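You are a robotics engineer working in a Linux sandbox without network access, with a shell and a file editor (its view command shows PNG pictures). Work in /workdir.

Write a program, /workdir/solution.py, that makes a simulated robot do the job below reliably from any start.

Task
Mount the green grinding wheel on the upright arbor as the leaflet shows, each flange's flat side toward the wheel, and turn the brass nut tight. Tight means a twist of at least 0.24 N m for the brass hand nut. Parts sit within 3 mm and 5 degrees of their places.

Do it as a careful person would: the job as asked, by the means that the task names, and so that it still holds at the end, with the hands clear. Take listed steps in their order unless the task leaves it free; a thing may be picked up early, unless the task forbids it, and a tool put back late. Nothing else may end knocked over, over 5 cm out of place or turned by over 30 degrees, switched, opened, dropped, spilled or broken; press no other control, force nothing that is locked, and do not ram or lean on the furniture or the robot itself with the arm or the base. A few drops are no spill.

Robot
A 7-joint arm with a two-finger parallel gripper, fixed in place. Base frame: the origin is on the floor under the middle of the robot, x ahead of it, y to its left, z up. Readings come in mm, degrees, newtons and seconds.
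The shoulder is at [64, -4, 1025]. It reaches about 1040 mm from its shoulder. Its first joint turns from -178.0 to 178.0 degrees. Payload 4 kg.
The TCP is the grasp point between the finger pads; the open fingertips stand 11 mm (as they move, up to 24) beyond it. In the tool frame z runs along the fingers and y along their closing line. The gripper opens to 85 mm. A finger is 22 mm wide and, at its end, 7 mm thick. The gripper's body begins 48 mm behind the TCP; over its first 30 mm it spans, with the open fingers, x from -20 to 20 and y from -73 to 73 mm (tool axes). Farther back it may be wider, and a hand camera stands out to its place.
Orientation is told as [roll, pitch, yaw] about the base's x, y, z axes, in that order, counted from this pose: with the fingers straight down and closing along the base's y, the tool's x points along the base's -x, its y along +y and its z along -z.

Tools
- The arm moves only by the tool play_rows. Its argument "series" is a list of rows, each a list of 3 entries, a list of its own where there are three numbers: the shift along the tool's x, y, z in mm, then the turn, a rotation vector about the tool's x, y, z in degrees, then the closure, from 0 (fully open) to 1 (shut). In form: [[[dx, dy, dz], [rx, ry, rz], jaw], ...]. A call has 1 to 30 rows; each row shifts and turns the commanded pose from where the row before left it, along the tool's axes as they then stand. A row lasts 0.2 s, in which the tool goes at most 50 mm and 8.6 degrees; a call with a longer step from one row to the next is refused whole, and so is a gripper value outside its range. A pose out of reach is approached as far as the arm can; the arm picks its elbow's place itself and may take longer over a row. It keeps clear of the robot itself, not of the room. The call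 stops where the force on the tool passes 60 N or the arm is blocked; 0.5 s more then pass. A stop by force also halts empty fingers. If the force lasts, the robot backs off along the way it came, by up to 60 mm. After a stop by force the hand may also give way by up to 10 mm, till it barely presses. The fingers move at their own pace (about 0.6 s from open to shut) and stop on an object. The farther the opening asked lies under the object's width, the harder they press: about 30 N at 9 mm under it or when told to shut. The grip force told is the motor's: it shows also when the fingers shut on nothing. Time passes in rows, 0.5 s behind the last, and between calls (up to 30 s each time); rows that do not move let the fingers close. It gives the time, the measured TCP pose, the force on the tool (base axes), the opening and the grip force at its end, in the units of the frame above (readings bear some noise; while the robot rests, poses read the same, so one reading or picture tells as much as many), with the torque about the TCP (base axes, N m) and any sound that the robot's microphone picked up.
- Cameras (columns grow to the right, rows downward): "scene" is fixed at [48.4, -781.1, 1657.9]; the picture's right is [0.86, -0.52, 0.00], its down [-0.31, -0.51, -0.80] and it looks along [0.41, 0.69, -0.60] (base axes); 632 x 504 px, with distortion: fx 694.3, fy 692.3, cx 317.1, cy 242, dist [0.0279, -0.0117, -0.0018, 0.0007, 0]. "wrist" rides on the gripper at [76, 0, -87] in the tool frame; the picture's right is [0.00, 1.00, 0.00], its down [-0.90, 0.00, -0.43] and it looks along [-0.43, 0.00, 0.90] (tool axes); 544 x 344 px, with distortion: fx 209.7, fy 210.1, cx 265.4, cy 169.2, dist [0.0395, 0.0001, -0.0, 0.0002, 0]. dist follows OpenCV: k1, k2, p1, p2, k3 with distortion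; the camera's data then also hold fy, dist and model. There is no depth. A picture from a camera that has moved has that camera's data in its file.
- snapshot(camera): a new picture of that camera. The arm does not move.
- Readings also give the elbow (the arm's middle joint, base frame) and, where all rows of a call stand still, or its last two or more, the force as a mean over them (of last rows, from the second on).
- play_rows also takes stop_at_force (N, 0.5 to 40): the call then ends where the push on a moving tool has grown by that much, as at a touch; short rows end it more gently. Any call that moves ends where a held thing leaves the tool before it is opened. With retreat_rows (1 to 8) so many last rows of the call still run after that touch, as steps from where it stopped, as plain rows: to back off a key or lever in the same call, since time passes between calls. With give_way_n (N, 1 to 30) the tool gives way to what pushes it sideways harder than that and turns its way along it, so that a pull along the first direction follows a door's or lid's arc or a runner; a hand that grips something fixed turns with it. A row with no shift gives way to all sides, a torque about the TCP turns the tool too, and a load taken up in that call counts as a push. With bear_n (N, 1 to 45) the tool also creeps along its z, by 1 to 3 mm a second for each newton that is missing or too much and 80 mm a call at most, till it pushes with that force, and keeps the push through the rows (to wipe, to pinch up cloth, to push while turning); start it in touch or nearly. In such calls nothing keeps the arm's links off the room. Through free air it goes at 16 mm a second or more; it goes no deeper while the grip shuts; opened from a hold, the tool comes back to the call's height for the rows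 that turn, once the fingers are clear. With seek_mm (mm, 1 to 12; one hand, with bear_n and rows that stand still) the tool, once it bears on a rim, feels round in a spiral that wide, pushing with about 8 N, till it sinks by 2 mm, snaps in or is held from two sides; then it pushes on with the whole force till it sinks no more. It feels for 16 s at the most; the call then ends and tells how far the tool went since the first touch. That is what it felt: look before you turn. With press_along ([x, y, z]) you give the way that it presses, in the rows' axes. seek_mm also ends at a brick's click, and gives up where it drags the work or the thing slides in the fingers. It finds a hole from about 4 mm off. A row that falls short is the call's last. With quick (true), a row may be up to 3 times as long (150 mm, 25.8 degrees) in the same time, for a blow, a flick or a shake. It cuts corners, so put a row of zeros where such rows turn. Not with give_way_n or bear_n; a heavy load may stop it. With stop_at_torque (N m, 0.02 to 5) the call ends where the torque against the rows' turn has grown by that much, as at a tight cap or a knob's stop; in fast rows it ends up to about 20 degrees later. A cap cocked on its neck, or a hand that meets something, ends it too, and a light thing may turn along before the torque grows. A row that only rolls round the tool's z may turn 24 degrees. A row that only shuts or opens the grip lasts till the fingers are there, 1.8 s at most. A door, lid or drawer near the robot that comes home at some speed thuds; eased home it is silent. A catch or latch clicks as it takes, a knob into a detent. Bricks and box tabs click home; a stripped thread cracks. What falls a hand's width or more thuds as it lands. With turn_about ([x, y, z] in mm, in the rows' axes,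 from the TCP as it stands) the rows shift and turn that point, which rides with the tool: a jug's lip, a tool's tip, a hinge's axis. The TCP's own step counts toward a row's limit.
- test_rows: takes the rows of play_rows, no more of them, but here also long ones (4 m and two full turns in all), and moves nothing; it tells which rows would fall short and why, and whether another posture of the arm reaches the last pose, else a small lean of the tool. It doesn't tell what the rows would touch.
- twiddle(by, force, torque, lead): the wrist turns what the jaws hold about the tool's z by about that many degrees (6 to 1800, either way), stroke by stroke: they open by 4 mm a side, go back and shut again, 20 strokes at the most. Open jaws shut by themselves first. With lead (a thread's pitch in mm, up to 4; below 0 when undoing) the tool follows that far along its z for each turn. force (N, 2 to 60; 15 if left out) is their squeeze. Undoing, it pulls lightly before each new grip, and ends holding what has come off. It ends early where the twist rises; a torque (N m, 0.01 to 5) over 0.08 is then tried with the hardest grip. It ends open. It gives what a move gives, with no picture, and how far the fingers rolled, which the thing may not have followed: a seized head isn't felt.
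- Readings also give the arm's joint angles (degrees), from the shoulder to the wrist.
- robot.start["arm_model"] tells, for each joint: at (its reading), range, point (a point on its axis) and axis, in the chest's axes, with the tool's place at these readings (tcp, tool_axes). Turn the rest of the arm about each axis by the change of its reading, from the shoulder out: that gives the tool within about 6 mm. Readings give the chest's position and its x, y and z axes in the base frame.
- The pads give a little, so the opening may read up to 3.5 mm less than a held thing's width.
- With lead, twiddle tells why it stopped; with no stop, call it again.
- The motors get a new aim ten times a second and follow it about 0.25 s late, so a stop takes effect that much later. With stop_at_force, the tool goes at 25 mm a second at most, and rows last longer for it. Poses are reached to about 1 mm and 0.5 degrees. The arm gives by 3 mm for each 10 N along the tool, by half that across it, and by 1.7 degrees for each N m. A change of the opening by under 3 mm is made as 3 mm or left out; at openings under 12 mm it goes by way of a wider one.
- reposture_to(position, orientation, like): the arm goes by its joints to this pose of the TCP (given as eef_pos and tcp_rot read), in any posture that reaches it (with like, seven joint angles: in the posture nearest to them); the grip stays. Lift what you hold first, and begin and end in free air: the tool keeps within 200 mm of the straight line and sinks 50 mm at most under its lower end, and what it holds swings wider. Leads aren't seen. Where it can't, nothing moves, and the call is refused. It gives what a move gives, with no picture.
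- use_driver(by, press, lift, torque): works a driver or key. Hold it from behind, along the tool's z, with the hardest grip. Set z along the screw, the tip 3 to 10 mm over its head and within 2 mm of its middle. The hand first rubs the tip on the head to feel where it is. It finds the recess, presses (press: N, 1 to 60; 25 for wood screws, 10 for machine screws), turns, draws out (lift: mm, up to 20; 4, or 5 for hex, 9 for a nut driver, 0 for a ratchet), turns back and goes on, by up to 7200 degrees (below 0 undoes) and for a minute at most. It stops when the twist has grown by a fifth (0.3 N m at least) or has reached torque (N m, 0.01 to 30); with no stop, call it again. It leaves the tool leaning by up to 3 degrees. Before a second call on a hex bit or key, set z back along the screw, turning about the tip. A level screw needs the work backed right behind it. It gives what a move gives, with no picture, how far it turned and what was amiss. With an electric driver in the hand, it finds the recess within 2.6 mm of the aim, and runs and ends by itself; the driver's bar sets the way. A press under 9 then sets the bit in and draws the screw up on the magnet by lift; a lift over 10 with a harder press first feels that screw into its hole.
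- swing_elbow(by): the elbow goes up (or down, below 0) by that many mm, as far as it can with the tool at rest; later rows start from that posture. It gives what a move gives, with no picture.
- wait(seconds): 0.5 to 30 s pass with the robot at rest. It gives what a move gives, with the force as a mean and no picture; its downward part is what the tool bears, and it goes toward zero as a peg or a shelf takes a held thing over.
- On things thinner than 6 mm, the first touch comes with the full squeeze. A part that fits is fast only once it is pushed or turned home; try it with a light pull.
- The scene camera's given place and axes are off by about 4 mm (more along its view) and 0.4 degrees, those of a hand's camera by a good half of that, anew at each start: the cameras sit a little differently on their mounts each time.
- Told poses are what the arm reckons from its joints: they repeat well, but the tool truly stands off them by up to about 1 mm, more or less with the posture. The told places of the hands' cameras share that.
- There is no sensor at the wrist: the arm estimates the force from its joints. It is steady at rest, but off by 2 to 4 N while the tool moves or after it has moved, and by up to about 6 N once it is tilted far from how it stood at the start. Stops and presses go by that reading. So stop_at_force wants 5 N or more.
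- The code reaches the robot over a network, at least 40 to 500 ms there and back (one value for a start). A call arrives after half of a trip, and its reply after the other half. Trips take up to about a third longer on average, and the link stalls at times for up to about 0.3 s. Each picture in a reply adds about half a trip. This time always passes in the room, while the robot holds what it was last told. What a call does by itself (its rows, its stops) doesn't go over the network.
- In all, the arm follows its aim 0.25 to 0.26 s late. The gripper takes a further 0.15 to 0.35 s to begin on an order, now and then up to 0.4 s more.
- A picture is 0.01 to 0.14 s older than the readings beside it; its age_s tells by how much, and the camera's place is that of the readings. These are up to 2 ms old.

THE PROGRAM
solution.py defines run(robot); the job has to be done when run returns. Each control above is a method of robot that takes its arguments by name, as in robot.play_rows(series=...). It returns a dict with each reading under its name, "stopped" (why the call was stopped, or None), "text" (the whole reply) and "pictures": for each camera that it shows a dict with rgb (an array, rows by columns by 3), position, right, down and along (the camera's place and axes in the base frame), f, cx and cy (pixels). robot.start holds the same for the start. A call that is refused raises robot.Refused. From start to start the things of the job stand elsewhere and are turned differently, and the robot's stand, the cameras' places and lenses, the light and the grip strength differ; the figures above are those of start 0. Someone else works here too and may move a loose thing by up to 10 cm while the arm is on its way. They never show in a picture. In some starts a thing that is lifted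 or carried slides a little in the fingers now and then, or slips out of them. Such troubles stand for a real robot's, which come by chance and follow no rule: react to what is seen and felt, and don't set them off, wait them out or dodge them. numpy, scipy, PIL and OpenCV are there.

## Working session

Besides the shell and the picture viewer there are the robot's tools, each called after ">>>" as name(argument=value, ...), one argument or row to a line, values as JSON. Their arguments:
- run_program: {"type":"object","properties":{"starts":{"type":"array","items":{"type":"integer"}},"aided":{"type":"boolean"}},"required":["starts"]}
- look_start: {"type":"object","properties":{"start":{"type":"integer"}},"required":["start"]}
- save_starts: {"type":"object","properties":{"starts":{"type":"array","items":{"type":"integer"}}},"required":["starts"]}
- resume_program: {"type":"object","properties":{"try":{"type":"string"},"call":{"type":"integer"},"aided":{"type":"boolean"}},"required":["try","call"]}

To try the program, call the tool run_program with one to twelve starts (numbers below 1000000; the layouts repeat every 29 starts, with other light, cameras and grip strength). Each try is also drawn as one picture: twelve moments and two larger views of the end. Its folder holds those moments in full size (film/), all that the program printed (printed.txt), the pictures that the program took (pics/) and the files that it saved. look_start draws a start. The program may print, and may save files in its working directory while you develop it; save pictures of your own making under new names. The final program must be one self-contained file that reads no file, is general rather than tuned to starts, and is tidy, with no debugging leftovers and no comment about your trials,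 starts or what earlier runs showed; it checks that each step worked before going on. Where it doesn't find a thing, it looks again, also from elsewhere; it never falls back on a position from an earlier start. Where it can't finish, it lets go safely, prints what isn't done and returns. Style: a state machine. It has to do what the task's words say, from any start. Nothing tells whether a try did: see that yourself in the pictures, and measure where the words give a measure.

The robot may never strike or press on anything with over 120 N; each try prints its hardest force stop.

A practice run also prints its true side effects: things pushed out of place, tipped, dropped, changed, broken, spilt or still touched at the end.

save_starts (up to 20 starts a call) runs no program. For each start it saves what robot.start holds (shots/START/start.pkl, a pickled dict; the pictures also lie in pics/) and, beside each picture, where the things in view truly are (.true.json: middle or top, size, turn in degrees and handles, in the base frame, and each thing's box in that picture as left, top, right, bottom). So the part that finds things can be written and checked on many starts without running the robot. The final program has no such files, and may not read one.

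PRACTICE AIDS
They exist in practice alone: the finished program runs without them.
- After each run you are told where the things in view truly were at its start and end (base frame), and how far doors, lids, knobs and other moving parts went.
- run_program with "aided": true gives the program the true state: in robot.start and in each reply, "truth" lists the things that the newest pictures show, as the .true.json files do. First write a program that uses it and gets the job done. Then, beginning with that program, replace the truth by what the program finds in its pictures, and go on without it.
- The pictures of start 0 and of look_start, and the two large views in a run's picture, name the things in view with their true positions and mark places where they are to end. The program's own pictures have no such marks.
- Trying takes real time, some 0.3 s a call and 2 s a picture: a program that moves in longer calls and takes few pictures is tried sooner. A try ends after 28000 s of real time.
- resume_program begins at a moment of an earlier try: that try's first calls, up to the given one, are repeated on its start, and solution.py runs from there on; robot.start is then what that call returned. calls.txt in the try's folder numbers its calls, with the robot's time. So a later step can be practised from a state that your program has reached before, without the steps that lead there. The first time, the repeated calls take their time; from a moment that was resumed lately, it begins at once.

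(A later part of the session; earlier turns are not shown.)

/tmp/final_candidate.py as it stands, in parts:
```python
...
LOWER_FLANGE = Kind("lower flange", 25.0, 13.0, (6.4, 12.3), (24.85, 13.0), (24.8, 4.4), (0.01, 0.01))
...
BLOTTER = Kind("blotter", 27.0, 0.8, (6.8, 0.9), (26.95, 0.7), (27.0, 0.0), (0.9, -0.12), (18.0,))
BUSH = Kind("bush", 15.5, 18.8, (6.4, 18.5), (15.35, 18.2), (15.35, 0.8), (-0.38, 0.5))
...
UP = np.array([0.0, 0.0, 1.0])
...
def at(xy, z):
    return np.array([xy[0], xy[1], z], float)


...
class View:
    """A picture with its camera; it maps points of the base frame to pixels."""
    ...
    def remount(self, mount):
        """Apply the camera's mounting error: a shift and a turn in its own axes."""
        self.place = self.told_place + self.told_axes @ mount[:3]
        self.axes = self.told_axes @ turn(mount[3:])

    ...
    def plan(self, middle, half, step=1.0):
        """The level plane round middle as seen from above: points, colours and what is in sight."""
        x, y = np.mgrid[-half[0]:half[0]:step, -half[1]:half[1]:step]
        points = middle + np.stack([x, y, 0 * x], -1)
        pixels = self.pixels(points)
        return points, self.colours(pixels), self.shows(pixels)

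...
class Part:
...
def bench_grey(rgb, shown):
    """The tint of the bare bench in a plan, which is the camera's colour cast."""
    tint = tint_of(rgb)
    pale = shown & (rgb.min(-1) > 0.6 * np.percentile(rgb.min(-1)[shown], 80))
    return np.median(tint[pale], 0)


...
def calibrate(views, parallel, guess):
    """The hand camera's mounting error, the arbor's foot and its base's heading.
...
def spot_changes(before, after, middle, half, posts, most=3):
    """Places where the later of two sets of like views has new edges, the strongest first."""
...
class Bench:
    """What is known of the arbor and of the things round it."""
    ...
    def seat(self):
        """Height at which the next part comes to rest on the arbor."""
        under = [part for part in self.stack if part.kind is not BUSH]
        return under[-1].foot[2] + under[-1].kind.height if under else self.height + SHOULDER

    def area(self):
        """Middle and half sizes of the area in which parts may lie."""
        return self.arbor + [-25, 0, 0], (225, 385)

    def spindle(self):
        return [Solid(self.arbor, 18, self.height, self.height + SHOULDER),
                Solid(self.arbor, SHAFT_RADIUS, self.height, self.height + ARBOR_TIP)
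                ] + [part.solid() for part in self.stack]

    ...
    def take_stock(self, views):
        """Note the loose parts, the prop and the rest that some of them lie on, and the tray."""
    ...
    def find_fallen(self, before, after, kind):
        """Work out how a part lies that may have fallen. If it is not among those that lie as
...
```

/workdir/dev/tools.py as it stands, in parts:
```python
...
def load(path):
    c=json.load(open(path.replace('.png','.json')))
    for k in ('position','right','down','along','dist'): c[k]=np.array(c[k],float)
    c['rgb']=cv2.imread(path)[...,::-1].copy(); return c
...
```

View /tmp/sheet.png

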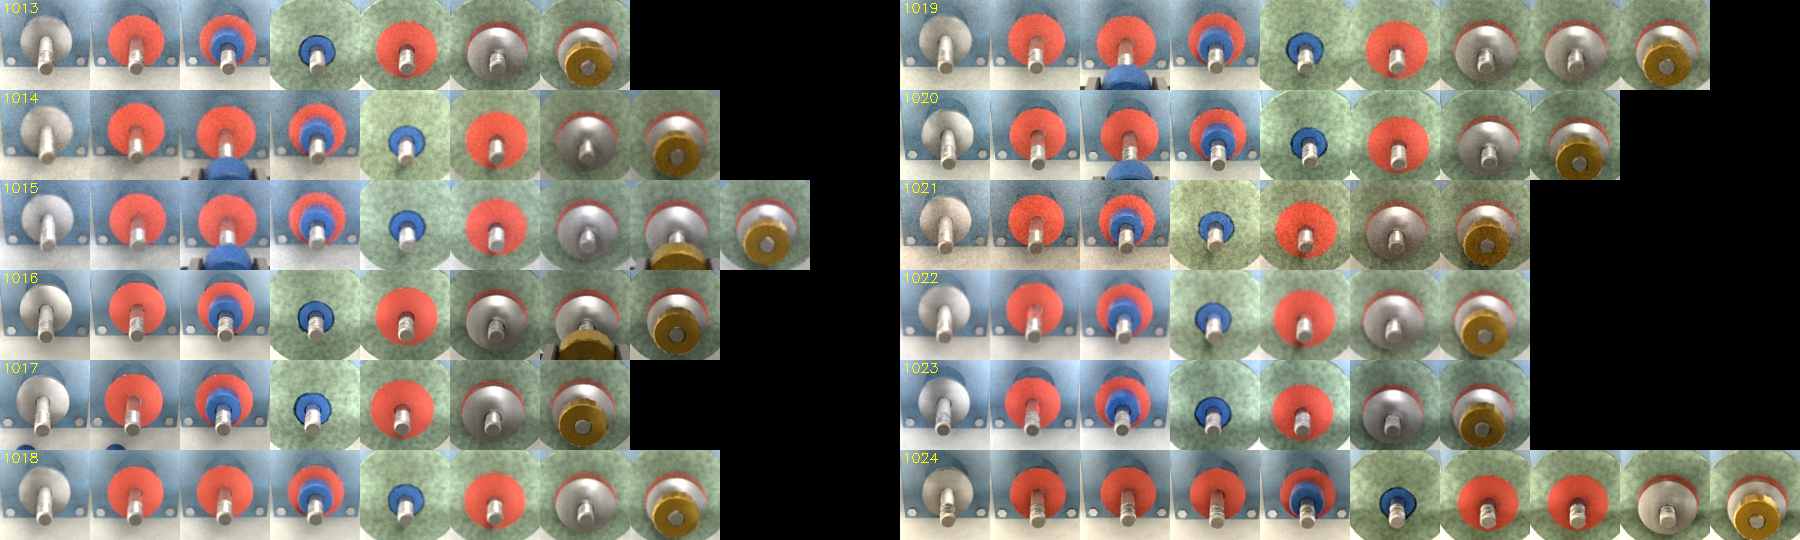

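View /workdir/runs/049_start1024/film.png

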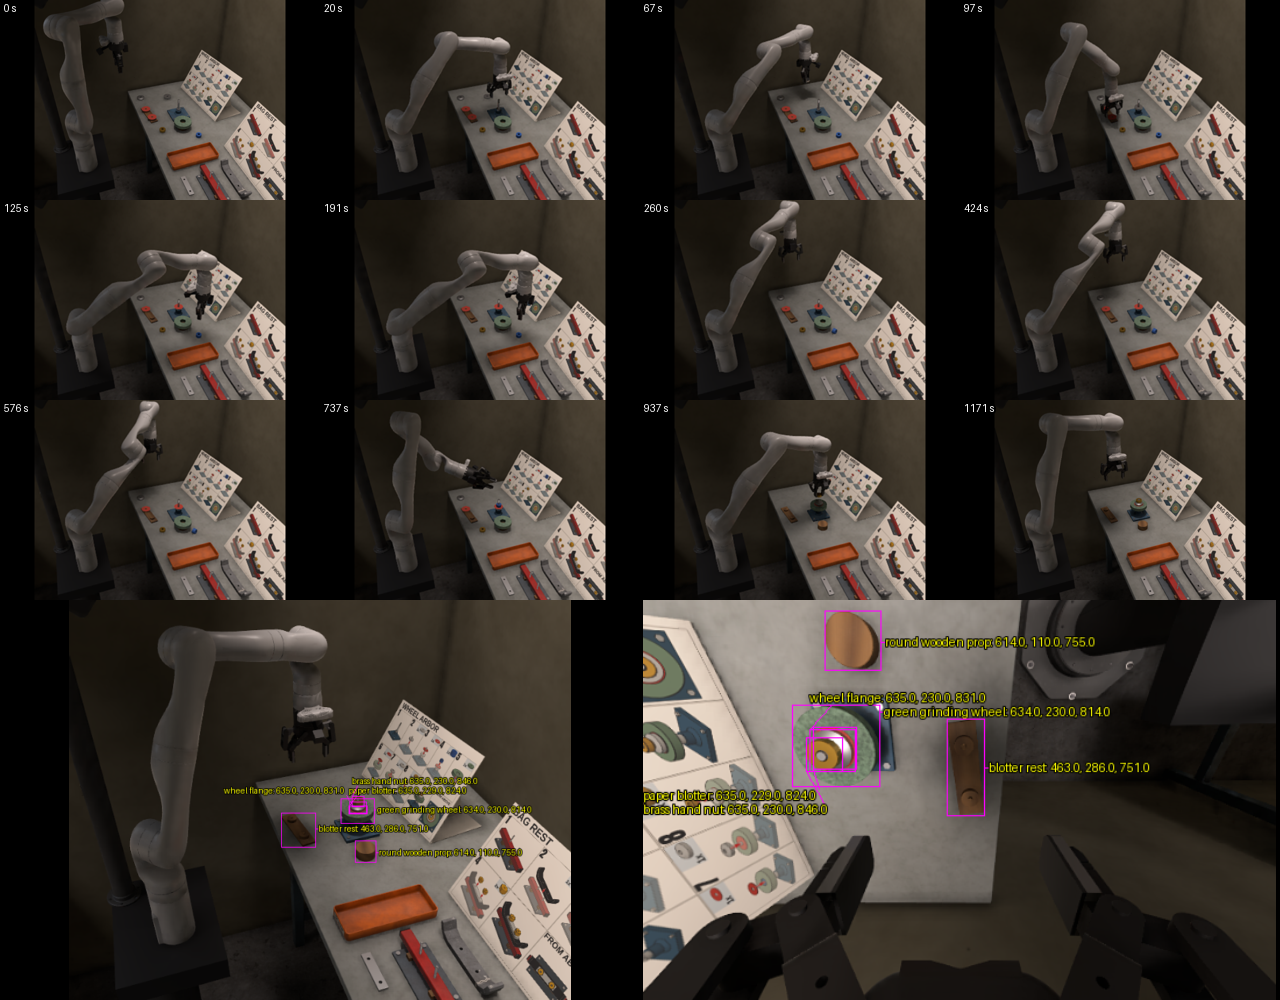

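```bash
cd /workdir; cat src/35_fallen.py; sed -n 26,200p src/50_bench.py
```

```text
# ---------------------------------------------------------------- finding a part that has fallen


def spot_changes(before, after, middle, half, posts, most=3):
    """Places where the later of two sets of like views has new edges, the strongest first."""
    maps = []
    for pair in zip(before, after):
        edges, usable = [], True
        for view in pair:
            points, rgb, shown = view.plan(middle, half, 2.0)
            edges.append(np.sqrt(np.square(np.gradient(np.log(rgb + 12.0), axis=(0, 1))).sum(0).mean(-1)))
            usable = usable & shown & ~hidden(view.place, points.reshape(-1, 3), posts).reshape(shown.shape)
        usable = ndimage.binary_erosion(usable, iterations=2)
        new = np.clip(edges[1] - 1.2 * ndimage.maximum_filter(edges[0], 3) - 0.015, 0, 0.06) * usable
        weight = cv2.GaussianBlur(usable.astype(float), (0, 0), 7)
        maps.append(np.ma.masked_where(weight < 0.6, cv2.GaussianBlur(new, (0, 0), 7) / np.maximum(weight, 0.6)))
    maps = np.ma.array(maps)
    score = np.exp(np.ma.log(maps + 5e-4).mean(0)).filled(0) * (maps.count(0) > 1)
    return [points[peak] for peak in peaks_of(score, 0.007, most)]


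def edge_field(view):
    """For each pixel, the clearness and the doubled angle of the edge that runs through it."""
    gy, gx = np.gradient(cv2.GaussianBlur(np.log(view.rgb + 12.0), (0, 0), 0.7), axis=(0, 1))
    power = (gx * gx + gy * gy).sum(-1) + 3 * 0.015 ** 2
    field = np.stack([(gy * gy - gx * gx).sum(-1), -2 * (gx * gy).sum(-1)], -1)
    return (field * (view.clear / power)[..., None]).astype(np.float32)


def attitudes(kind):
    """Directions that a part's axis may have; where its sides are alike, half of them will do."""
    for tilt, count in ((0, 1), (12, 6), (24, 10), (40, 12), (62, 12), (90, 20),
                        (118, 12), (140, 12), (156, 10), (168, 6), (180, 1)):
        if tilt <= 90 or kind in OTHER_WAY_UP:
            yield from (turn(level(7 + 360 * k / count) * tilt) @ UP for k in range(count))


def guess_poses(views, kind, near, posts):
    """The poses near a place on the bench whose outlines match the views best, with their scores.
    A part on its rim scores less, so the best such poses are always among them."""
    span = np.arange(-20, 21, 2.5)
    shifts = np.array(list(itertools.product(span, span, (0, 4, 8, 12, 18, 30))))
    fields = [edge_field(view) for view in views]
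    guesses = []
    for axis in attitudes(kind):
        middle = near + UP * kind.half_height(axis)
        foot, score = middle - axis * kind.height / 2, np.zeros(len(shifts))
        for view, field in zip(views, fields):
            points, tangents, seen = map(np.concatenate, zip(*part_outline(view, kind, foot, axis)))
            use = np.flatnonzero(seen & ~hidden(view.place, points, posts))[::2]
            if len(use) < 10:
                continue
            here = view.pixels(points[use])
            dx, dy = (view.pixels(points[use] + 0.1 * tangents[use]) - here).T
            wanted = np.stack([dx * dx - dy * dy, 2 * dx * dy], 1) / (dx * dx + dy * dy + 1e-12)[:, None]
            scale = np.linalg.norm(middle - view.place) / np.linalg.norm(middle + shifts - view.place, axis=1)
            pixels = view.pixels(middle + shifts)[:, None] + (here - view.pixels(middle)) * scale[:, None, None]
            found = cv2.remap(field, pixels.astype(np.float32), None, cv2.INTER_LINEAR)
            score += found.reshape(len(shifts), -1) @ wanted.ravel() / (len(use) * len(views))
        guesses.append(Part(kind, foot + shifts[score.argmax()], axis, score.max()))
    guesses.sort(key=lambda part: -part.quality)
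    return guesses[:5] + [part for part in guesses[5:] if abs(part.axis[2]) < 0.1][:2]


def fit_pose(views, guess, posts):
    """Refine the place and the attitude of a part."""
    kind, (u, v) = guess.kind, frame_about(guess.axis)

    def pose(value):
        axis = turn(u * value[3] + v * value[4]) @ guess.axis
        return value[:3] - axis * kind.height / 2, axis

    value, share = fit_outline(views, lambda value, view: part_outline(view, kind, *pose(value)),
                               [*guess.middle(), 0, 0], (4, 4, 4, 8, 8), (3, 2, 1.5), posts)
    part = Part(kind, *pose(value), share, tuple(views))
    return part if part.axis[2] > 0 else part.other_way_up()


def find_lying(views, kind, near, grey, posts):
    """A part of this kind that lies in any attitude near a place on the bench, or None."""
    views = [view for view in views
             if view.shows(view.pixels(near)) and not hidden(view.place, near[None] + UP * 12, posts)[0]]
    if len(views) < 2:
        return None
    guesses = guess_poses(views, kind, near, posts)
    part = max((fit_pose(views, guess, posts) for guess in guesses), key=lambda part: part.quality)
    if kind is NUT:
        # The nut's sides differ in little but the boss, whose faint edge seldom shows in full.
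        plain, bossed = (fit_pose(views, replace(part, kind=side), posts) for side in (NUT, UPTURNED_NUT))
        part = bossed if bossed.quality > plain.quality - 0.11 else plain
    elif kind in FLANGES and part.tilt() < 12:
        part = fit_pose(views, Part(fit_flange(views, part.foot, posts).kind, part.foot, UP), posts)
    coloured = sum(shows_colour(view, part, grey, posts) for view in views)
    note('lying', near, part, part.axis, guesses[0].quality, coloured, len(views))  #D
    if guesses[0].quality < 0.32 or part.quality < 0.52 or 2 * coloured <= len(views):
        return None
    return replace(part, quality=part.quality * guesses[0].quality)
class Bench:
    """What is known of the arbor and of the things round it."""

    def __init__(self, arbor, heading, grey):
        self.arbor, self.heading, self.grey = arbor, heading, grey
        self.height = arbor[2]
        self.cruise = self.height + ARBOR_TIP + 50
        self.loose, self.stack, self.stands = [], [], {}

    def seat(self):
        """Height at which the next part comes to rest on the arbor."""
        under = [part for part in self.stack if part.kind is not BUSH]
        return under[-1].foot[2] + under[-1].kind.height if under else self.height + SHOULDER

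    def area(self):
        """Middle and half sizes of the area in which parts may lie."""
        return self.arbor + [-25, 0, 0], (225, 385)

    def spindle(self):
        return [Solid(self.arbor, 18, self.height, self.height + SHOULDER),
                Solid(self.arbor, SHAFT_RADIUS, self.height, self.height + ARBOR_TIP)
                ] + [part.solid() for part in self.stack]

    def posts(self, but=None):
        """The round things that may hide others."""
        return self.spindle() + [part.solid() for part in self.loose if part is not but]

    def solids(self, but=None):
        base = [Solid(self.arbor, 2, self.height, self.height + BASE_TOP, (53, 53), self.heading)]
        base += [Solid(self.arbor + 62 * level(self.heading + corner), 7, self.height, self.height + BASE_TOP + 4)
                 for corner in (45, 135, 225, 315)]
        return self.posts(but) + base + [solid for stand in self.stands.values() for solid in stand]

    def wall_gap(self, points):
        return self.arbor[1] + WALL - points[:, 1].max()

    def backdrop_gap(self, points):
        """Distance from the wall or from where the leaflet may lean behind the arbor."""
        x, _, z = (points - self.arbor).T
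        return min((80 + 0.45 * z - x).min(), self.wall_gap(points) + 12)

    def unchanged(self, view, place):
        """Whether all the parts that a view shows round a place were known to lie there."""
        seen = scan([view], self.grey, at(place, self.height), (90, 90), self.spindle(), 0.62)
        return all(any(apart(part.foot, known.foot) < 12 for known in self.loose)
                   for part in seen if apart(part.foot, self.arbor) > 60 and apart(part.foot, place) > 25
                   and self.is_real(part))

    def is_real(self, part):
        """The leaflet behind the arbor has pictures of the parts, which views do not agree on."""
        return len(part.views) > 1 or part.foot[0] < self.arbor[0] + 50

    def is_seated(self, view, kind):
        """Whether a part of this kind sits on top of what is mounted."""
        seat, shaft = at(self.arbor, self.seat()), [Solid(self.arbor, 8, self.height, self.height + ARBOR_TIP)]
        posts = [] if kind is NUT else shaft
        part = fit_part([view], kind, seat, posts, 2)
        note('seated', part, part.foot - seat)  #D
        return (part.quality > (0.45 if kind is UPPER_FLANGE else 0.56) and apart(part.foot, seat) < 3
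                and -6 < part.foot[2] - seat[2] < 4.5 and shows_colour(view, part, self.grey, posts))

    def take_stock(self, views):
        """Note the loose parts, the prop and the rest that some of them lie on, and the tray."""
        seen = scan(views, self.grey, *self.area(), self.spindle())
        for wheel in (part for part in self.stack if part.kind is WHEEL):
            seen += scan(views, self.grey, wheel.foot + UP * WHEEL.height, (50, 50), self.spindle()[1:2], 0.65)
        self.loose = [part for part in sorted(seen, key=lambda part: -part.quality)
                      if apart(part.foot, self.arbor) > 20 and self.is_real(part)]
        self.stands["tray"] = spot_tray(views, self.grey, self.area()[0], (230, 520))
        note('stock', self.loose, self.stands["tray"])  #D
        raised = [part for part in self.loose if part.foot[2] > self.height + 15]
        for wheel in (part for part in raised if part.kind is WHEEL):
            self.stands["prop"] = [Solid(wheel.foot, 30, self.height, wheel.foot[2])]
        pegs = [part.foot for part in raised if part.kind is BLOTTER]
        if len(pegs) == 2 and 80 < apart(*pegs) < 100:
            along = pegs[1] - pegs[0]
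            self.stands["rest"] = [Solid(peg, radius, self.height, peg[2] + rise) for peg in pegs
                                   for radius, rise in ((20, 0), (7, 5))] + [
                Solid(pegs[0] + along / 2, 1, self.height, self.height + 6, (79, 21),
                      math.degrees(math.atan2(along[1], along[0])))]

    def find_fallen(self, before, after, kind):
        """Work out how a part lies that may have fallen. If it is not among those that lie as
        usual, it is sought among the things that have changed."""
        middle, half = self.area()
        posts = [post._replace(radius=post.radius + 4) for post in self.spindle()[1:]]
        sides = FLANGES if kind is UPPER_FLANGE else (kind,)
        usual = [part.foot for part in self.loose if part.kind in sides and part.quality > 0.7]
        found = [find_lying(after, kind, at(place, self.height), self.grey, self.spindle())
                 for place in usual[:1] or spot_changes(before, after, middle + UP * 14, half, posts)
                 if place[2] < self.height + 30]
        part = max(filter(None, found), key=lambda part: part.quality, default=None)
        if part is None:
            return
        raised = part.middle()[2] - kind.half_height(part.axis) - self.height
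        if part.tilt() < 5:
            part.foot, part.axis = part.middle() - UP * kind.height / 2, UP
        if raised < 3.5:
            part.foot[2] = self.height + kind.half_height(part.axis) - part.axis[2] * kind.height / 2
        self.loose = [part] + [other for other in self.loose if apart(other.foot, part.foot) > 22]

    def is_hidden(self, part, eye):
        """The share of a part's rim that other things hide."""
        rim = ring(part.foot + part.axis * part.kind.height, part.kind.radius, part.axis, 12)[0]
        return hidden(eye, rim, self.posts(part)).mean()

    def best_grasp(self, part, due, shunned=()):
        """Yaw and lean of the hand that leave most room and the best view, or None if there is no way.
        The fingers close across the part's axis, and it should take little lean to right the part."""
        hand = hand_points(part.kind.opening)
        solids = [solid for solid in self.solids(part) if 10 < apart(solid.middle, part.foot) < 300]

        def cost(turned, lean):
            yaw = bearing(part.foot) + turned
            place, axes = grasp_pose(part, yaw, lean)
            if abs(part.axis @ axes[:, 1]) > 0.1 or not is_within_reach(place + UP * (part.kind.height + 12), axes):
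                return math.inf
            righting = righting_lean(part, due, axes)
            tilt_left = abs(righting - np.clip(righting, *SET_DOWN_LEANS))
            points = hand @ axes.T + place
            gaps = np.array([solid.gap(points) for solid in solids] + [self.wall_gap(points) + 6])
            return (np.sum(np.maximum(14 - gaps, 0) ** 2) + 1000 * max(0.0, 2 - gaps.min())
                    + 0.03 * max(0.0, 30 - self.backdrop_gap(points)) ** 2
                    + 100 * self.is_hidden(part, place + axes @ CAMERA + UP * 25)
                    + 0.05 * min(abs(turned - 80), abs(turned - 280)) + max(0, abs(turned - 180) - 140)
                    + 2 * abs(lean) + 2 * min(abs(righting), 90) + 3 * min(tilt_left, TOPPLING_TILT)
                    + 400 * (tilt_left > TOPPLING_TILT)
                    + sum(100 for other in shunned if abs(wrap(yaw - other)) < 25))

        total, turned, lean = min((cost(turned, lean), turned, lean) for turned in range(12, 349, 8)
                                  for lean in (0, 3, 6, 10, 15, 20, 25, 30, -5, -10, -20, -30, -40))
        note('grasp cost', total, turned, lean)  #D
        return (bearing(part.foot) + turned, lean) if total < 3000 else None

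    def set_down_poses(self, kind, held, lean):
        """Poses in which the leaning hand sets a held part on a free spot, the roomiest first."""
        hand, solids = hand_points(kind.opening), self.solids()
        middle = held[0] + held[1] * kind.height / 2
        choices = []
        for x, y in itertools.product(range(-160, 1, 32), range(-270, 271, 30)):
            spot = self.arbor + [x, y, 0]
            room = min(solid._replace(foot=0.0).gap(spot[None]) for solid in solids)
            for turned in range(90, 271, 30) if room > kind.radius + 15 else ():
                axes = upright(bearing(spot) + turned, lean)
                height = max(kind.half_height(axes @ held[1]) - axes[2] @ middle, 3 - (hand @ axes[2]).min())
                place = at(spot - axes @ middle, self.height + height)
                if posture(place, axes) and posture(place + UP * 240, axes):
                    points = hand @ axes.T + place
                    cost = (sum(max(0.0, 25 - solid.gap(points)) ** 2 for solid in solids)
                            + 0.1 * max(0.0, 40 - self.backdrop_gap(points)) ** 2
                            + 0.05 * max(0.0, 110 - room) ** 2 + 0.1 * abs(turned - 180))
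                    choices.append((cost, place, axes))
        note('spots', len(choices), min([c[0] for c in choices] or [0]))  #D
        return [(place, axes) for cost, place, axes in sorted(choices, key=lambda choice: choice[0]) if cost < 600]
```

```bash
cd /workdir; cat src/20_view.py | head -70; cat runs/049_start1024/pics/110_wrist.json; cat dev/t_wset.py; ls dev
```

```text
# ---------------------------------------------------------------- pictures


def tint_of(rgb):
    """Log ratios red/green and blue/green, which shadows hardly change."""
    log = np.log(rgb + 4.0)
    return np.stack([log[..., 0] - log[..., 1], log[..., 2] - log[..., 1]], -1)


class View:
    """A picture with its camera; it maps points of the base frame to pixels."""

    def __init__(self, picture, mount=None, hand=None):
        self.rgb = cv2.GaussianBlur(picture["rgb"].astype(np.float32), (0, 0), 0.6)
        self.told_place = np.array(picture["position"], float)
        self.told_axes = np.array([picture[k] for k in ("right", "down", "along")], float).T
        self.focal = np.array([picture["f"], picture.get("fy", picture["f"])])
        self.middle = np.array([picture["cx"], picture["cy"]])
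        self.dist = picture.get("dist", np.zeros(5))
        self.remount(np.zeros(6) if mount is None else mount)
        self.clear = np.zeros(self.rgb.shape[:2], np.uint8)
        self.clear[3:-3, 3:-3] = 1
        if hand is not None:
            self.blank_hand(*hand)

    def remount(self, mount):
        """Apply the camera's mounting error: a shift and a turn in its own axes."""
        self.place = self.told_place + self.told_axes @ mount[:3]
        self.axes = self.told_axes @ turn(mount[3:])

    def blank_hand(self, place, axes, width):
        palm = np.array(list(itertools.product((-30, 30), (-30, 30), (-64,))), float)
        for block in hand_blocks(width)[:8] + [palm]:
            corners = np.round(self.pixels(block @ axes.T + place)).astype(np.int32)
            cv2.fillConvexPoly(self.clear, cv2.convexHull(corners), 0)
        self.clear = cv2.erode(self.clear, np.ones((3, 3), np.uint8))

    def pixels(self, points):
        local = (points - self.place) @ self.axes
        depth = np.maximum(local[..., 2], 1e-3)
        x, y = local[..., 0] / depth, local[..., 1] / depth
        k1, k2, p1, p2, k3 = self.dist
        r2 = np.minimum(x * x + y * y, 3.0)
        bulge = 1 + r2 * (k1 + r2 * (k2 + r2 * k3))
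        u = x * bulge + 2 * p1 * x * y + p2 * (r2 + 2 * x * x)
        v = y * bulge + p1 * (r2 + 2 * y * y) + 2 * p2 * x * y
        return np.clip(np.stack([u, v], -1) * self.focal + self.middle, -9000, 9000)

    def colours(self, pixels):
        grid = pixels.reshape(len(pixels), -1, 2).astype(np.float32)
        rgb = cv2.remap(self.rgb, grid[..., 0], grid[..., 1], cv2.INTER_CUBIC)
        return np.maximum(rgb, 0).reshape(pixels.shape[:-1] + (3,))

    def plan(self, middle, half, step=1.0):
        """The level plane round middle as seen from above: points, colours and what is in sight."""
        x, y = np.mgrid[-half[0]:half[0]:step, -half[1]:half[1]:step]
        points = middle + np.stack([x, y, 0 * x], -1)
        pixels = self.pixels(points)
        return points, self.colours(pixels), self.shows(pixels)

    def shows(self, pixels):
        rows, columns = self.clear.shape
        index = np.clip(np.round(pixels).astype(int), 0, [columns - 1, rows - 1])
        return self.clear[index[..., 1], index[..., 0]] > 0

    def edges(self, points, tangents, reach):
        """The colour edge next to each point of an outline: its pixel, normal and strength."""
        here = self.pixels(points)
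        along = self.pixels(points + 0.1 * tangents) - here
        along /= np.linalg.norm(along, axis=1, keepdims=True) + 1e-9
{"position": [616.0, 62.5, 886.1], "right": [0.6868, 0.7268, -0.0001], "down": [0.6564, -0.6202, 0.4296], "along": [0.3122, -0.2951, -0.903], "f": 209.7, "cx": 265.4, "cy": 169.2, "fy": 210.1, "dist": [0.0395, 0.0001, -0.0, 0.0002, 0], "model": "radial", "age_s": 0.107}from lib import *
S=[]
for d in sorted(glob.glob('/workdir/runs/0[123]*_start*/log.pkl')):
    if int(d.split('/')[-2][:3])<15: continue
    try: D=pickle.load(open(d,'rb'))
    except Exception as e: continue
    if not isinstance(D,dict): continue
    H={h[3]:h for h in D['keep'].get('hovers',[]) if h[0]=='wheel' and len(h)>4}
    k=0
    for e in D['log']:
        if e['tag'] in H and 'truth' in e:
            T={t['name']:t for t in e['truth']}
            if 'green grinding wheel' not in T: continue
            pic=dict(e['pictures']['wrist'])
            S.append(dict(run=d.split('/')[-2],k=k,pic=pic,pose=e['pose'],mount=H[e['tag']][4],true=np.array(T['green grinding wheel']['centre'],float),tilt=T['green grinding wheel'].get('tilt'),arbor=D['keep']['cal'][1],state=e['state'],
              bush=T.get('reducing bush',{}).get('centre'))); k+=1
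pickle.dump(S,open('/tmp/wset.pkl','wb')); print(len(S),PINCH_OFFSET)
O=[]
for s in S:
    ax=axes_of(s['pose']['tcp_rot']); o=(s['true']-s['pose']['eef_pos'])@ax-[0,0,PINCH_OFFSET]; O.append(o)
O=np.array(O); print(O.mean(0),O.std(0))
for s,o in zip(S,O):
    if np.abs(o-O.mean(0)).max()>2.6: print(s['run'],s['k'],o,s['tilt'])
P.pkl
arb.pkl
base.py
cal.pkl
cal9.pkl
colstat.py
e1.py
e2.py
e3.py
e4.py
e5.py
e6.py
final_v2.py
final_v3.py
lay0.pkl
lay1.pkl
lay10.pkl
lay11.pkl
lay12.pkl
lay13.pkl
lay14.pkl
lay15.pkl
lay16.pkl
lay17.pkl
lay18.pkl
lay19.pkl
lay2.pkl
lay20.pkl
lay21.pkl
lay22.pkl
lay23.pkl
lay24.pkl
lay25.pkl
lay26.pkl
lay27.pkl
lay28.pkl
lay3.pkl
lay4.pkl
lay5.pkl
lay8.pkl
lay9.pkl
lib.py
sheet.py
sig.py
src_before_fallen
sub.py
t_24.py
t_50.py
t_all.py
t_blot.py
t_cal.py
t_dims.py
t_fall.py
t_fall2.py
t_fl.py
t_grasp.py
t_lay.py
t_lays.py
t_mask.py
t_mix.py
t_new.py
t_nut.py
t_one.py
t_one2.py
t_pl.py
t_pl2.py
t_plan.py
t_pose.py
t_scan.py
t_sd.py
t_seat.py
t_sh.py
t_side.py
t_spot.py
t_sv.py
t_tray.py
t_v.py
t_wall.py
t_wbias.py
t_wbias2.py
t_wfit.py
t_wfit2.py
t_wfit3.py
t_wh.py
t_wh2.py
t_wh3.py
t_wov.py
t_wset.py
tail.py
tools.py
v.py
```

```bash
cd /workdir; cat dev/lib.py; python3 - <<'E'
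import cv2, numpy as np, glob, json
d='runs/049_start1024/pics/'
N=[122,124,126,128,130,221,223,225,227,229,232,234]
T=[]
for n in N:
    im=cv2.imread(d+f'{n:03d}_wrist.png')/255.; im=((im/np.percentile(im,99)).clip(0,1)**.8*255).astype(np.uint8)
    cv2.putText(im,str(n),(4,16),0,.6,(0,255,255),2); T.append(im)
cv2.imwrite('/tmp/a.png',np.vstack([np.hstack(T[i:i+3]) for i in range(0,12,3)]))
E
```

```text
from tools import load, tile, glob, pickle, json, os, sys
import time
def note(*a): pass
for _f in sorted(glob.glob('/workdir/src/[0-9]*.py')): exec(compile(open(_f).read(),_f,'exec'))
np.set_printoptions(precision=2,suppress=True,linewidth=220)
def shots(run):
    L=pickle.load(open(f'/workdir/runs/{run}/log.pkl','rb'))
    return [l for l in L if 'tag' in l]
def mkview(l,mount=None):
    r=l['pose']; return View(l['pictures']['wrist'],mount,(np.array(r['eef_pos']),axes_of(r['tcp_rot']),r['grip_width']))
def overlay(view,curves,k=4,half=75,reach=1.5,centre=None,posts=()):
    P,T=(np.vstack([c[i] for c in curves]) for i in (0,1)); ok=np.concatenate([c[2] for c in curves])&~hidden(view.place,P,posts)
    uv=view.pixels(P); c=np.median(uv,0) if centre is None else centre; o=np.round(c-half).astype(int)
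    im=cv2.warpAffine(np.clip(view.rgb[...,::-1],0,255)**.7*5.4,np.array([[k,0,-o[0]*k],[0,k,-o[1]*k]],float),(2*half*k,2*half*k),flags=cv2.INTER_CUBIC).clip(0,255).astype(np.uint8)
    f,n,s=view.edges(P,T,reach); ok=ok&view.shows(uv)
    for q,ff,ss in zip(uv[ok],f[ok],s[ok]):
        good=ss>.035 and np.linalg.norm(ff-q)<.7
        cv2.circle(im,tuple(np.round((q-o)*k).astype(int).tolist()),1,(0,255,0) if good else (0,0,255),-1)
    return im
def dump(run):
    d=pickle.load(open(f'/workdir/runs/{run}/log.pkl','rb')); return {l['tag']:l for l in d['log']},d['keep']
def zoom(view,centre,half=60,k=5,gamma=.7):
    o=np.round(view.pixels(np.asarray(centre,float))-half).astype(int)
    return cv2.warpAffine((np.clip(view.rgb[...,::-1],0,255)/255)**gamma*255,np.array([[k,0,-o[0]*k],[0,k,-o[1]*k]],float),(2*half*k,2*half*k),flags=cv2.INTER_CUBIC).clip(0,255).astype(np.uint8)
```

View /tmp/a.png

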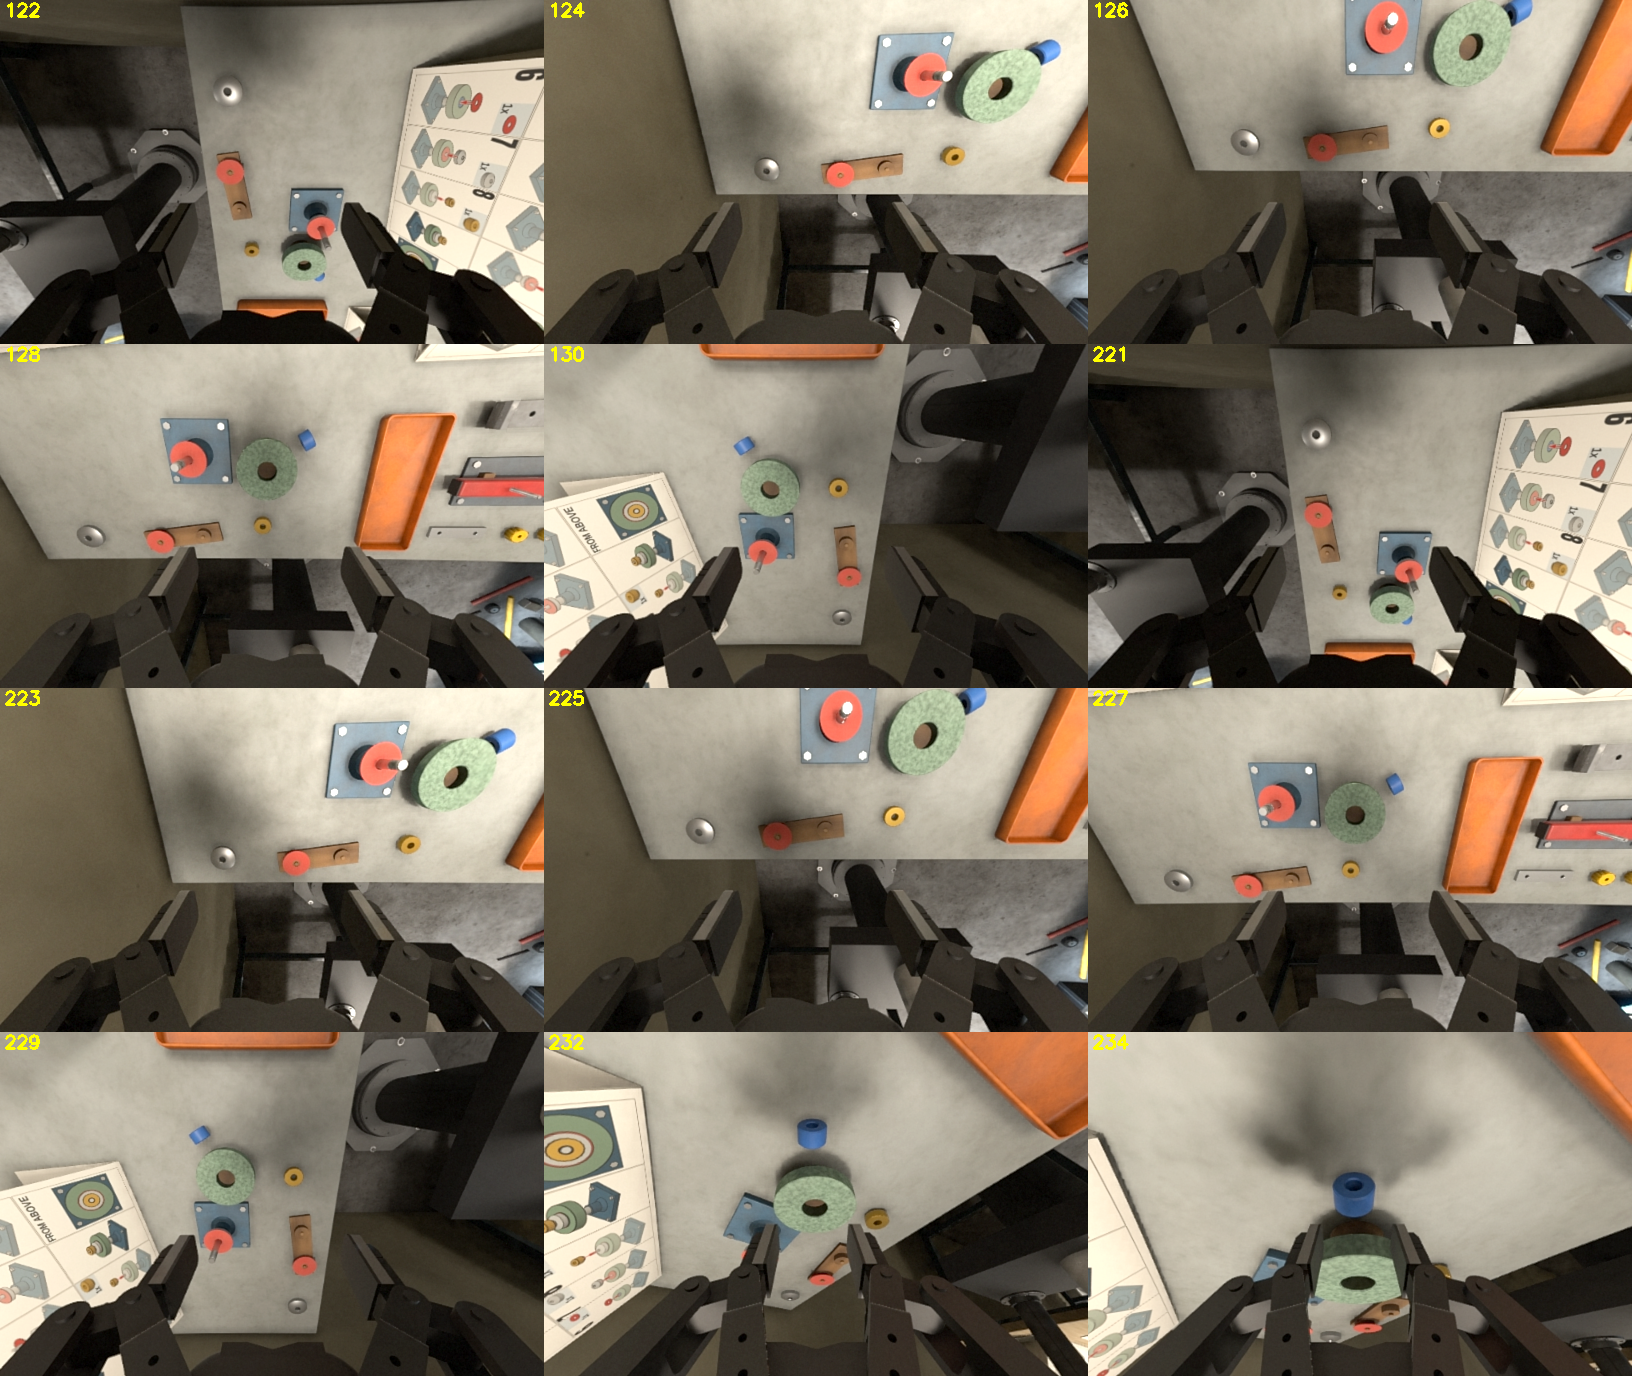

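```bash
cd /workdir/dev; cat > t_replay.py <<'E'
from lib import *
import lib
def view_of(run,n,mount=None):
    f=f'/workdir/runs/{run}/pics/{n:03d}_wrist'
    j=json.load(open(f+'.json')); j['rgb']=cv2.imread(f+'.png')[...,::-1]
    cam=np.array([j[k] for k in('right','down','along')]).T
    local=np.array([[0,1,0],[-.903,0,-.4296],[-.4296,0,.903]]).T
    axes=cam@local.T; place=np.array(j['position'])-axes@[76,0,-87]
    return View(j,mount,(place,axes,85))
def setup(run):
    N=sorted(int(os.path.basename(f)[:3]) for f in glob.glob(f'/workdir/runs/{run}/pics/*wrist.png'))[1:]
    V=[view_of(run,n) for n in N[:11]]
    return N,V
if __name__=='__main__':
    run='049_start1024'; N,V=setup(run); print(N[:12])
    guess=np.array([635,230,740.])
    mount,arbor,heading,share=calibrate(V,V[5:9],guess); print(mount,arbor,share)
    for v in V: v.remount(mount)
    grey=bench_grey(*V[2].plan(arbor-[60,0,0],(150,300),3.0)[1:])
    b=Bench(arbor,heading,grey); b.take_stock(V[:5])
    for k in (LOWER_FLANGE,BLOTTER): b.stack.append(Part(k,at(arbor,b.seat()),UP))
    lib.note=lambda *a: print('   ',*[(x.foot,round(x.quality,2)) if isinstance(x,Part) else x for x in a]) if a[0]=='lying' else None
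    S=[n for n in N if 122<=n<=229]
    for i in range(0,len(S),5):
        A=[view_of(run,n,mount) for n in S[i:i+5]]
        b.take_stock(A); print(S[i],[(p.kind.name,p.foot.round(),round(p.quality,2)) for p in b.loose if p.kind is BUSH])
        if (i//5+1)%3: 
            m,h=b.area(); print('  changes',spot_changes(V[:5],A,m+UP*14,h,[p._replace(radius=p.radius+4) for p in b.spindle()[1:]]))
            b.find_fallen(V[:5],A,BUSH)
E
python3 t_replay.py
```

```text
[4, 7, 9, 11, 14, 16, 18, 20, 23, 26, 28, 32]
[-2.86 -0.75 -0.78  0.06  0.13  0.38] [635.79 228.73 738.89] 0.7666220773348043
122 []
  changes [array([631.79, 249.73, 752.89]), array([477.79, 241.73, 752.89]), array([657.79,  45.73, 752.89])]
    lying [631.79 249.73 738.89] (array([624.79, 237.73, 758.44]), np.float64(0.39)) [0.06 0.67 0.74] 0.5614777478611859 1 2
    lying [477.79 241.73 738.89] (array([492.91, 242.03, 750.47]), np.float64(0.45)) [-0.99 -0.12  0.01] 0.3838647687985667 0 5
    lying [657.79  45.73 738.89] (array([654.17,  47.31, 752.69]), np.float64(0.58)) [ 0.51 -0.85  0.08] 0.4553190963725108 4 5
133 []
  changes [array([633.79, 249.73, 752.89]), array([477.79, 241.73, 752.89]), array([655.79,  41.73, 752.89])]
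    lying [633.79 249.73 738.89] (array([632.94, 240.94, 738.34]), np.float64(0.86)) [ 0.16 -0.57  0.81] 0.5797617133101673 0 2
    lying [477.79 241.73 738.89] (array([465.  , 237.79, 740.85]), np.float64(0.4)) [0.23 0.08 0.97] 0.34710539555530234 0 5
    lying [655.79  41.73 738.89] (array([653.86,  47.11, 753.23]), np.float64(0.49)) [ 0.53 -0.85  0.06] 0.40530945837260396 4 5
144 []
155 []
  changes [array([631.79, 249.73, 752.89]), array([477.79, 241.73, 752.89]), array([657.79,  45.73, 752.89])]
    lying [631.79 249.73 738.89] (array([632.42, 242.11, 739.5 ]), np.float64(0.87)) [ 0.18 -0.6   0.78] 0.5583877927012785 0 2
    lying [477.79 241.73 738.89] (array([493.71, 242.18, 751.6 ]), np.float64(0.47)) [-0.99 -0.14  0.03] 0.36840228347881665 0 5
    lying [657.79  45.73 738.89] (array([653.87,  47.84, 752.64]), np.float64(0.6)) [ 0.52 -0.85  0.07] 0.4691478592816568 4 5
166 []
  changes [array([633.79, 249.73, 752.89]), array([477.79, 241.73, 752.89]), array([657.79,  45.73, 752.89])]
    lying [633.79 249.73 738.89] (array([632.07, 240.19, 738.32]), np.float64(0.83)) [ 0.2  -0.55  0.82] 0.5308759519204441 0 2
    lying [477.79 241.73 738.89] (array([474.63, 239.65, 751.58]), np.float64(0.42)) [0.99 0.14 0.01] 0.37486427379922815 0 5
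    lying [657.79  45.73 738.89] (array([653.63,  48.7 , 754.04]), np.float64(0.51)) [ 0.47 -0.88  0.04] 0.4391405548649754 4 5
177 []
188 []
  changes [array([635.79, 249.73, 752.89]), array([477.79, 241.73, 752.89]), array([657.79,  45.73, 752.89])]
    lying [635.79 249.73 738.89] (array([661.93, 235.49, 751.78]), np.float64(0.65)) [-1.   -0.04  0.  ] 0.5605700177474027 1 2
    lying [477.79 241.73 738.89] (array([475.12, 237.92, 753.32]), np.float64(0.46)) [0.99 0.15 0.  ] 0.3596491346978181 0 5
    lying [657.79  45.73 738.89] (array([653.79,  48.85, 753.94]), np.float64(0.57)) [ 0.52 -0.86  0.02] 0.46492680092648375 4 5
199 []
  changes [array([633.79, 249.73, 752.89]), array([477.79, 241.73, 752.89]), array([657.79,  45.73, 752.89])]
    lying [633.79 249.73 738.89] (array([633.1 , 239.03, 735.19]), np.float64(0.83)) [ 0.17 -0.56  0.81] 0.5544722646068833 0 2
    lying [477.79 241.73 738.89] (array([493.84, 240.86, 753.  ]), np.float64(0.47)) [-0.99 -0.12  0.02] 0.37548190938470727 0 5
    lying [657.79  45.73 738.89] (array([654.27,  47.51, 754.47]), np.float64(0.59)) [ 0.52 -0.85  0.09] 0.44657707607629626 4 5
210 []
221 []
  changes [array([635.79, 249.73, 752.89]), array([477.79, 241.73, 752.89]), array([657.79,  45.73, 752.89])]
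    lying [635.79 249.73 738.89] (array([632.53, 240.56, 739.2 ]), np.float64(0.84)) [ 0.18 -0.56  0.81] 0.5507709619287279 0 2
    lying [477.79 241.73 738.89] (array([468.37, 238.23, 740.82]), np.float64(0.45)) [0.11 0.07 0.99] 0.38909606069056507 0 5
    lying [657.79  45.73 738.89] (array([653.96,  48.07, 753.11]), np.float64(0.58)) [ 0.52 -0.85  0.08] 0.47457241931351735 4 5
```

```bash
cd /workdir/dev; cat t_fall2.py; echo ------; cat t_fall.py; grep -n "def solid" -A6 ../src/*.py; grep -n "^def hidden" -A22 ../src/*.py; grep -n "^def fit_outline" -A45 ../src/*.py; nproc
```

```text
from t_new import *
import lib
def note(*a):
    if a[0]=='lying': print('   ',np.round(a[2].middle()-T['centre']),'t%.0f q%.2f coarse %.2f col %d/%d'%(a[2].tilt(),a[2].quality,a[4],a[5],a[6]))
lib.note=note
for name,kind,b,ref,cur,T in cases('022'):
    if name[:2] not in sys.argv[1:]: continue
    t=time.time(); b.take_stock(cur); b.find_fallen(ref,cur,kind); p=b.loose[0]; t1=time.time()
    print(name,kind.name[:5],T.get('tilt'),p.kind.name[:5],'t%.0f'%p.tilt(),np.round(p.middle()-T['centre']),'%.0fs'%(t1-t),flush=True)
------
from t_new import *
import lib
for name,kind,b,ref,cur,T in cases('022'):
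    if name[:2] not in sys.argv[1:]: continue
    t=time.time(); b.take_stock(cur); b.find_fallen(ref,cur,kind); p=b.loose[0]; t1=time.time()
    c=b.best_grasp(p,kind); out=''
    if c:
        place,axes=grasp_pose(p,*c); r=righting_lean(p,kind,axes); axis=upright(0,r)[2]
        held=(p.middle()-place)@axes*[1,0,1]-axis*kind.height/2,axis
        out='yaw %.0f lean %d right %.0f low %.1f'%(*c,r,(hand_points(kind.opening)@axes[2]).min()+place[2]-b.height)
        if not MOUNT_LEANS[0]<r<MOUNT_LEANS[1]:
            if abs(r-np.clip(r,*SET_DOWN_LEANS))>TOPPLING_TILT: r=wrap(r+180)
            P=b.set_down_poses(kind,held,float(np.clip(r,*SET_DOWN_LEANS))); out+=' spots %d %s yaw %.0f'%(len(P),np.round(P[0][0]-b.arbor),yaw_of(P[0][1]))
    print(name,kind.name[:5],T.get('tilt'),p.kind.name[:5],'t%.0f'%p.tilt(),np.round(p.middle()-T['centre']),out,'%.0f+%.0fs'%(t1-t,time.time()-t1),flush=True)
../src/30_find.py:23:    def solid(self, margin=0.0):
../src/30_find.py-24-        return Solid(self.foot, self.kind.radius + margin, self.foot[2], self.foot[2] + self.kind.height)
../src/30_find.py-25-
../src/30_find.py-26-
../src/30_find.py-27-def has_tint(tint, wanted):
../src/30_find.py-28-    """Whether tints, taken against the bench's grey, match the wanted one."""
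../src/30_find.py-29-    wanted = np.array(wanted)
--
../src/50_bench.py:53:    def solids(self, but=None):
../src/50_bench.py-54-        base = [Solid(self.arbor, 2, self.height, self.height + BASE_TOP, (53, 53), self.heading)]
../src/50_bench.py-55-        base += [Solid(self.arbor + 62 * level(self.heading + corner), 7, self.height, self.height + BASE_TOP + 4)
../src/50_bench.py-56-                 for corner in (45, 135, 225, 315)]
../src/50_bench.py-57-        return self.posts(but) + base + [solid for stand in self.stands.values() for solid in stand]
../src/50_bench.py-58-
../src/50_bench.py-59-    def wall_gap(self, points):
../src/20_view.py:86:def hidden(eye, points, posts):
../src/20_view.py-87-    """Which points lie behind any of these upright cylinders."""
../src/20_view.py-88-    behind = np.zeros(len(points), bool)
../src/20_view.py-89-    ray = eye - points
../src/20_view.py-90-    flat = np.maximum((ray[:, :2] ** 2).sum(1), 1e-9)
../src/20_view.py-91-    rise = np.where(np.abs(ray[:, 2]) < 1e-6, 1e-6, ray[:, 2])
../src/20_view.py-92-    for post in posts:
../src/20_view.py-93-        ends = np.sort([(post.foot - points[:, 2]) / rise, (post.top - points[:, 2]) / rise], 0)
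../src/20_view.py-94-        first, last = np.maximum(ends[0], 0), np.minimum(ends[1], 1)
../src/20_view.py-95-        to_middle = post.middle[:2] - points[:, :2]
../src/20_view.py-96-        nearest = np.clip((to_middle * ray[:, :2]).sum(1) / flat, first, last)
../src/20_view.py-97-        miss = np.linalg.norm(to_middle - nearest[:, None] * ray[:, :2], axis=1)
../src/20_view.py-98-        behind |= (first < last) & (miss < post.radius)
../src/20_view.py-99-    return behind
../src/20_view.py-100-
../src/20_view.py-101-
../src/20_view.py-102-def frame_about(axis):
../src/20_view.py-103-    """Two unit vectors square to an axis."""
../src/20_view.py-104-    u = np.array([axis[2], 0.0, -axis[0]]) / math.hypot(axis[0], axis[2])
../src/20_view.py-105-    v = np.array([axis[1] * u[2], axis[2] * u[0] - axis[0] * u[2], -axis[1] * u[0]])
../src/20_view.py-106-    return u, v
../src/20_view.py-107-
../src/20_view.py-108-
../src/20_view.py:128:def fit_outline(views, outline, guess, spread, reaches=(4, 2, 1.5), posts=()):
../src/20_view.py-129-    """Adjust a model's parameters until its outline lies on the edges in the views.
../src/20_view.py-130-
../src/20_view.py-131-    outline(parameters, view) gives curves as (points, tangents, which of them can be seen);
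../src/20_view.py-132-    posts may hide more; spread is how far each parameter may lie from the guess.
../src/20_view.py-133-    Returns the parameters and the share of the outline in sight that an edge bears out.
../src/20_view.py-134-    """
../src/20_view.py-135-    def curves(value, view):
../src/20_view.py-136-        return [np.concatenate(column) for column in zip(*outline(value, view))]
../src/20_view.py-137-
../src/20_view.py-138-    guess, spread = np.array(guess, float), np.array(spread, float)
../src/20_view.py-139-    value, share = guess, 0.0
../src/20_view.py-140-    for reach in reaches:
../src/20_view.py-141-        matches, in_sight = [], 0
../src/20_view.py-142-        for view in views:
../src/20_view.py-143-            points, tangents, seen = curves(value, view)
../src/20_view.py-144-            seen = seen & ~hidden(view.place, points, posts) & view.shows(view.pixels(points))
../src/20_view.py-145-            found, normal, contrast = view.edges(points, tangents, reach)
../src/20_view.py-146-            use = seen & (contrast > 0.03)
../src/20_view.py-147-            in_sight += seen.sum()
../src/20_view.py-148-            if use.any():
../src/20_view.py-149-                matches.append((view, use, found[use], normal[use]))
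../src/20_view.py-150-        if sum(len(match[2]) for match in matches) < 16:
../src/20_view.py-151-            return value, 0.0
../src/20_view.py-152-
../src/20_view.py-153-        def misses(trial):
../src/20_view.py-154-            return np.concatenate([((view.pixels(curves(trial, view)[0][use]) - found) * normal).sum(1)
../src/20_view.py-155-                                   for view, use, found, normal in matches])
../src/20_view.py-156-
../src/20_view.py-157-        miss = misses(value)
../src/20_view.py-158-        slopes = np.stack([misses(value + step) - miss for step in np.diag(spread * 1e-3)], 1) * 1e3
../src/20_view.py-159-        for _ in range(4):
../src/20_view.py-160-            weight = 1 / ((reach / 5) ** 2 + miss ** 2)
../src/20_view.py-161-            step = np.linalg.solve(slopes.T @ (slopes * weight[:, None]) + np.eye(len(value)),
../src/20_view.py-162-                                   slopes.T @ (weight * miss) + (value - guess) / spread)
../src/20_view.py-163-            value, miss = value - spread * step, miss - slopes @ step
../src/20_view.py-164-        share = np.exp(-(miss / 0.8) ** 2).sum() / in_sight
../src/20_view.py-165-    return value, share
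2
```

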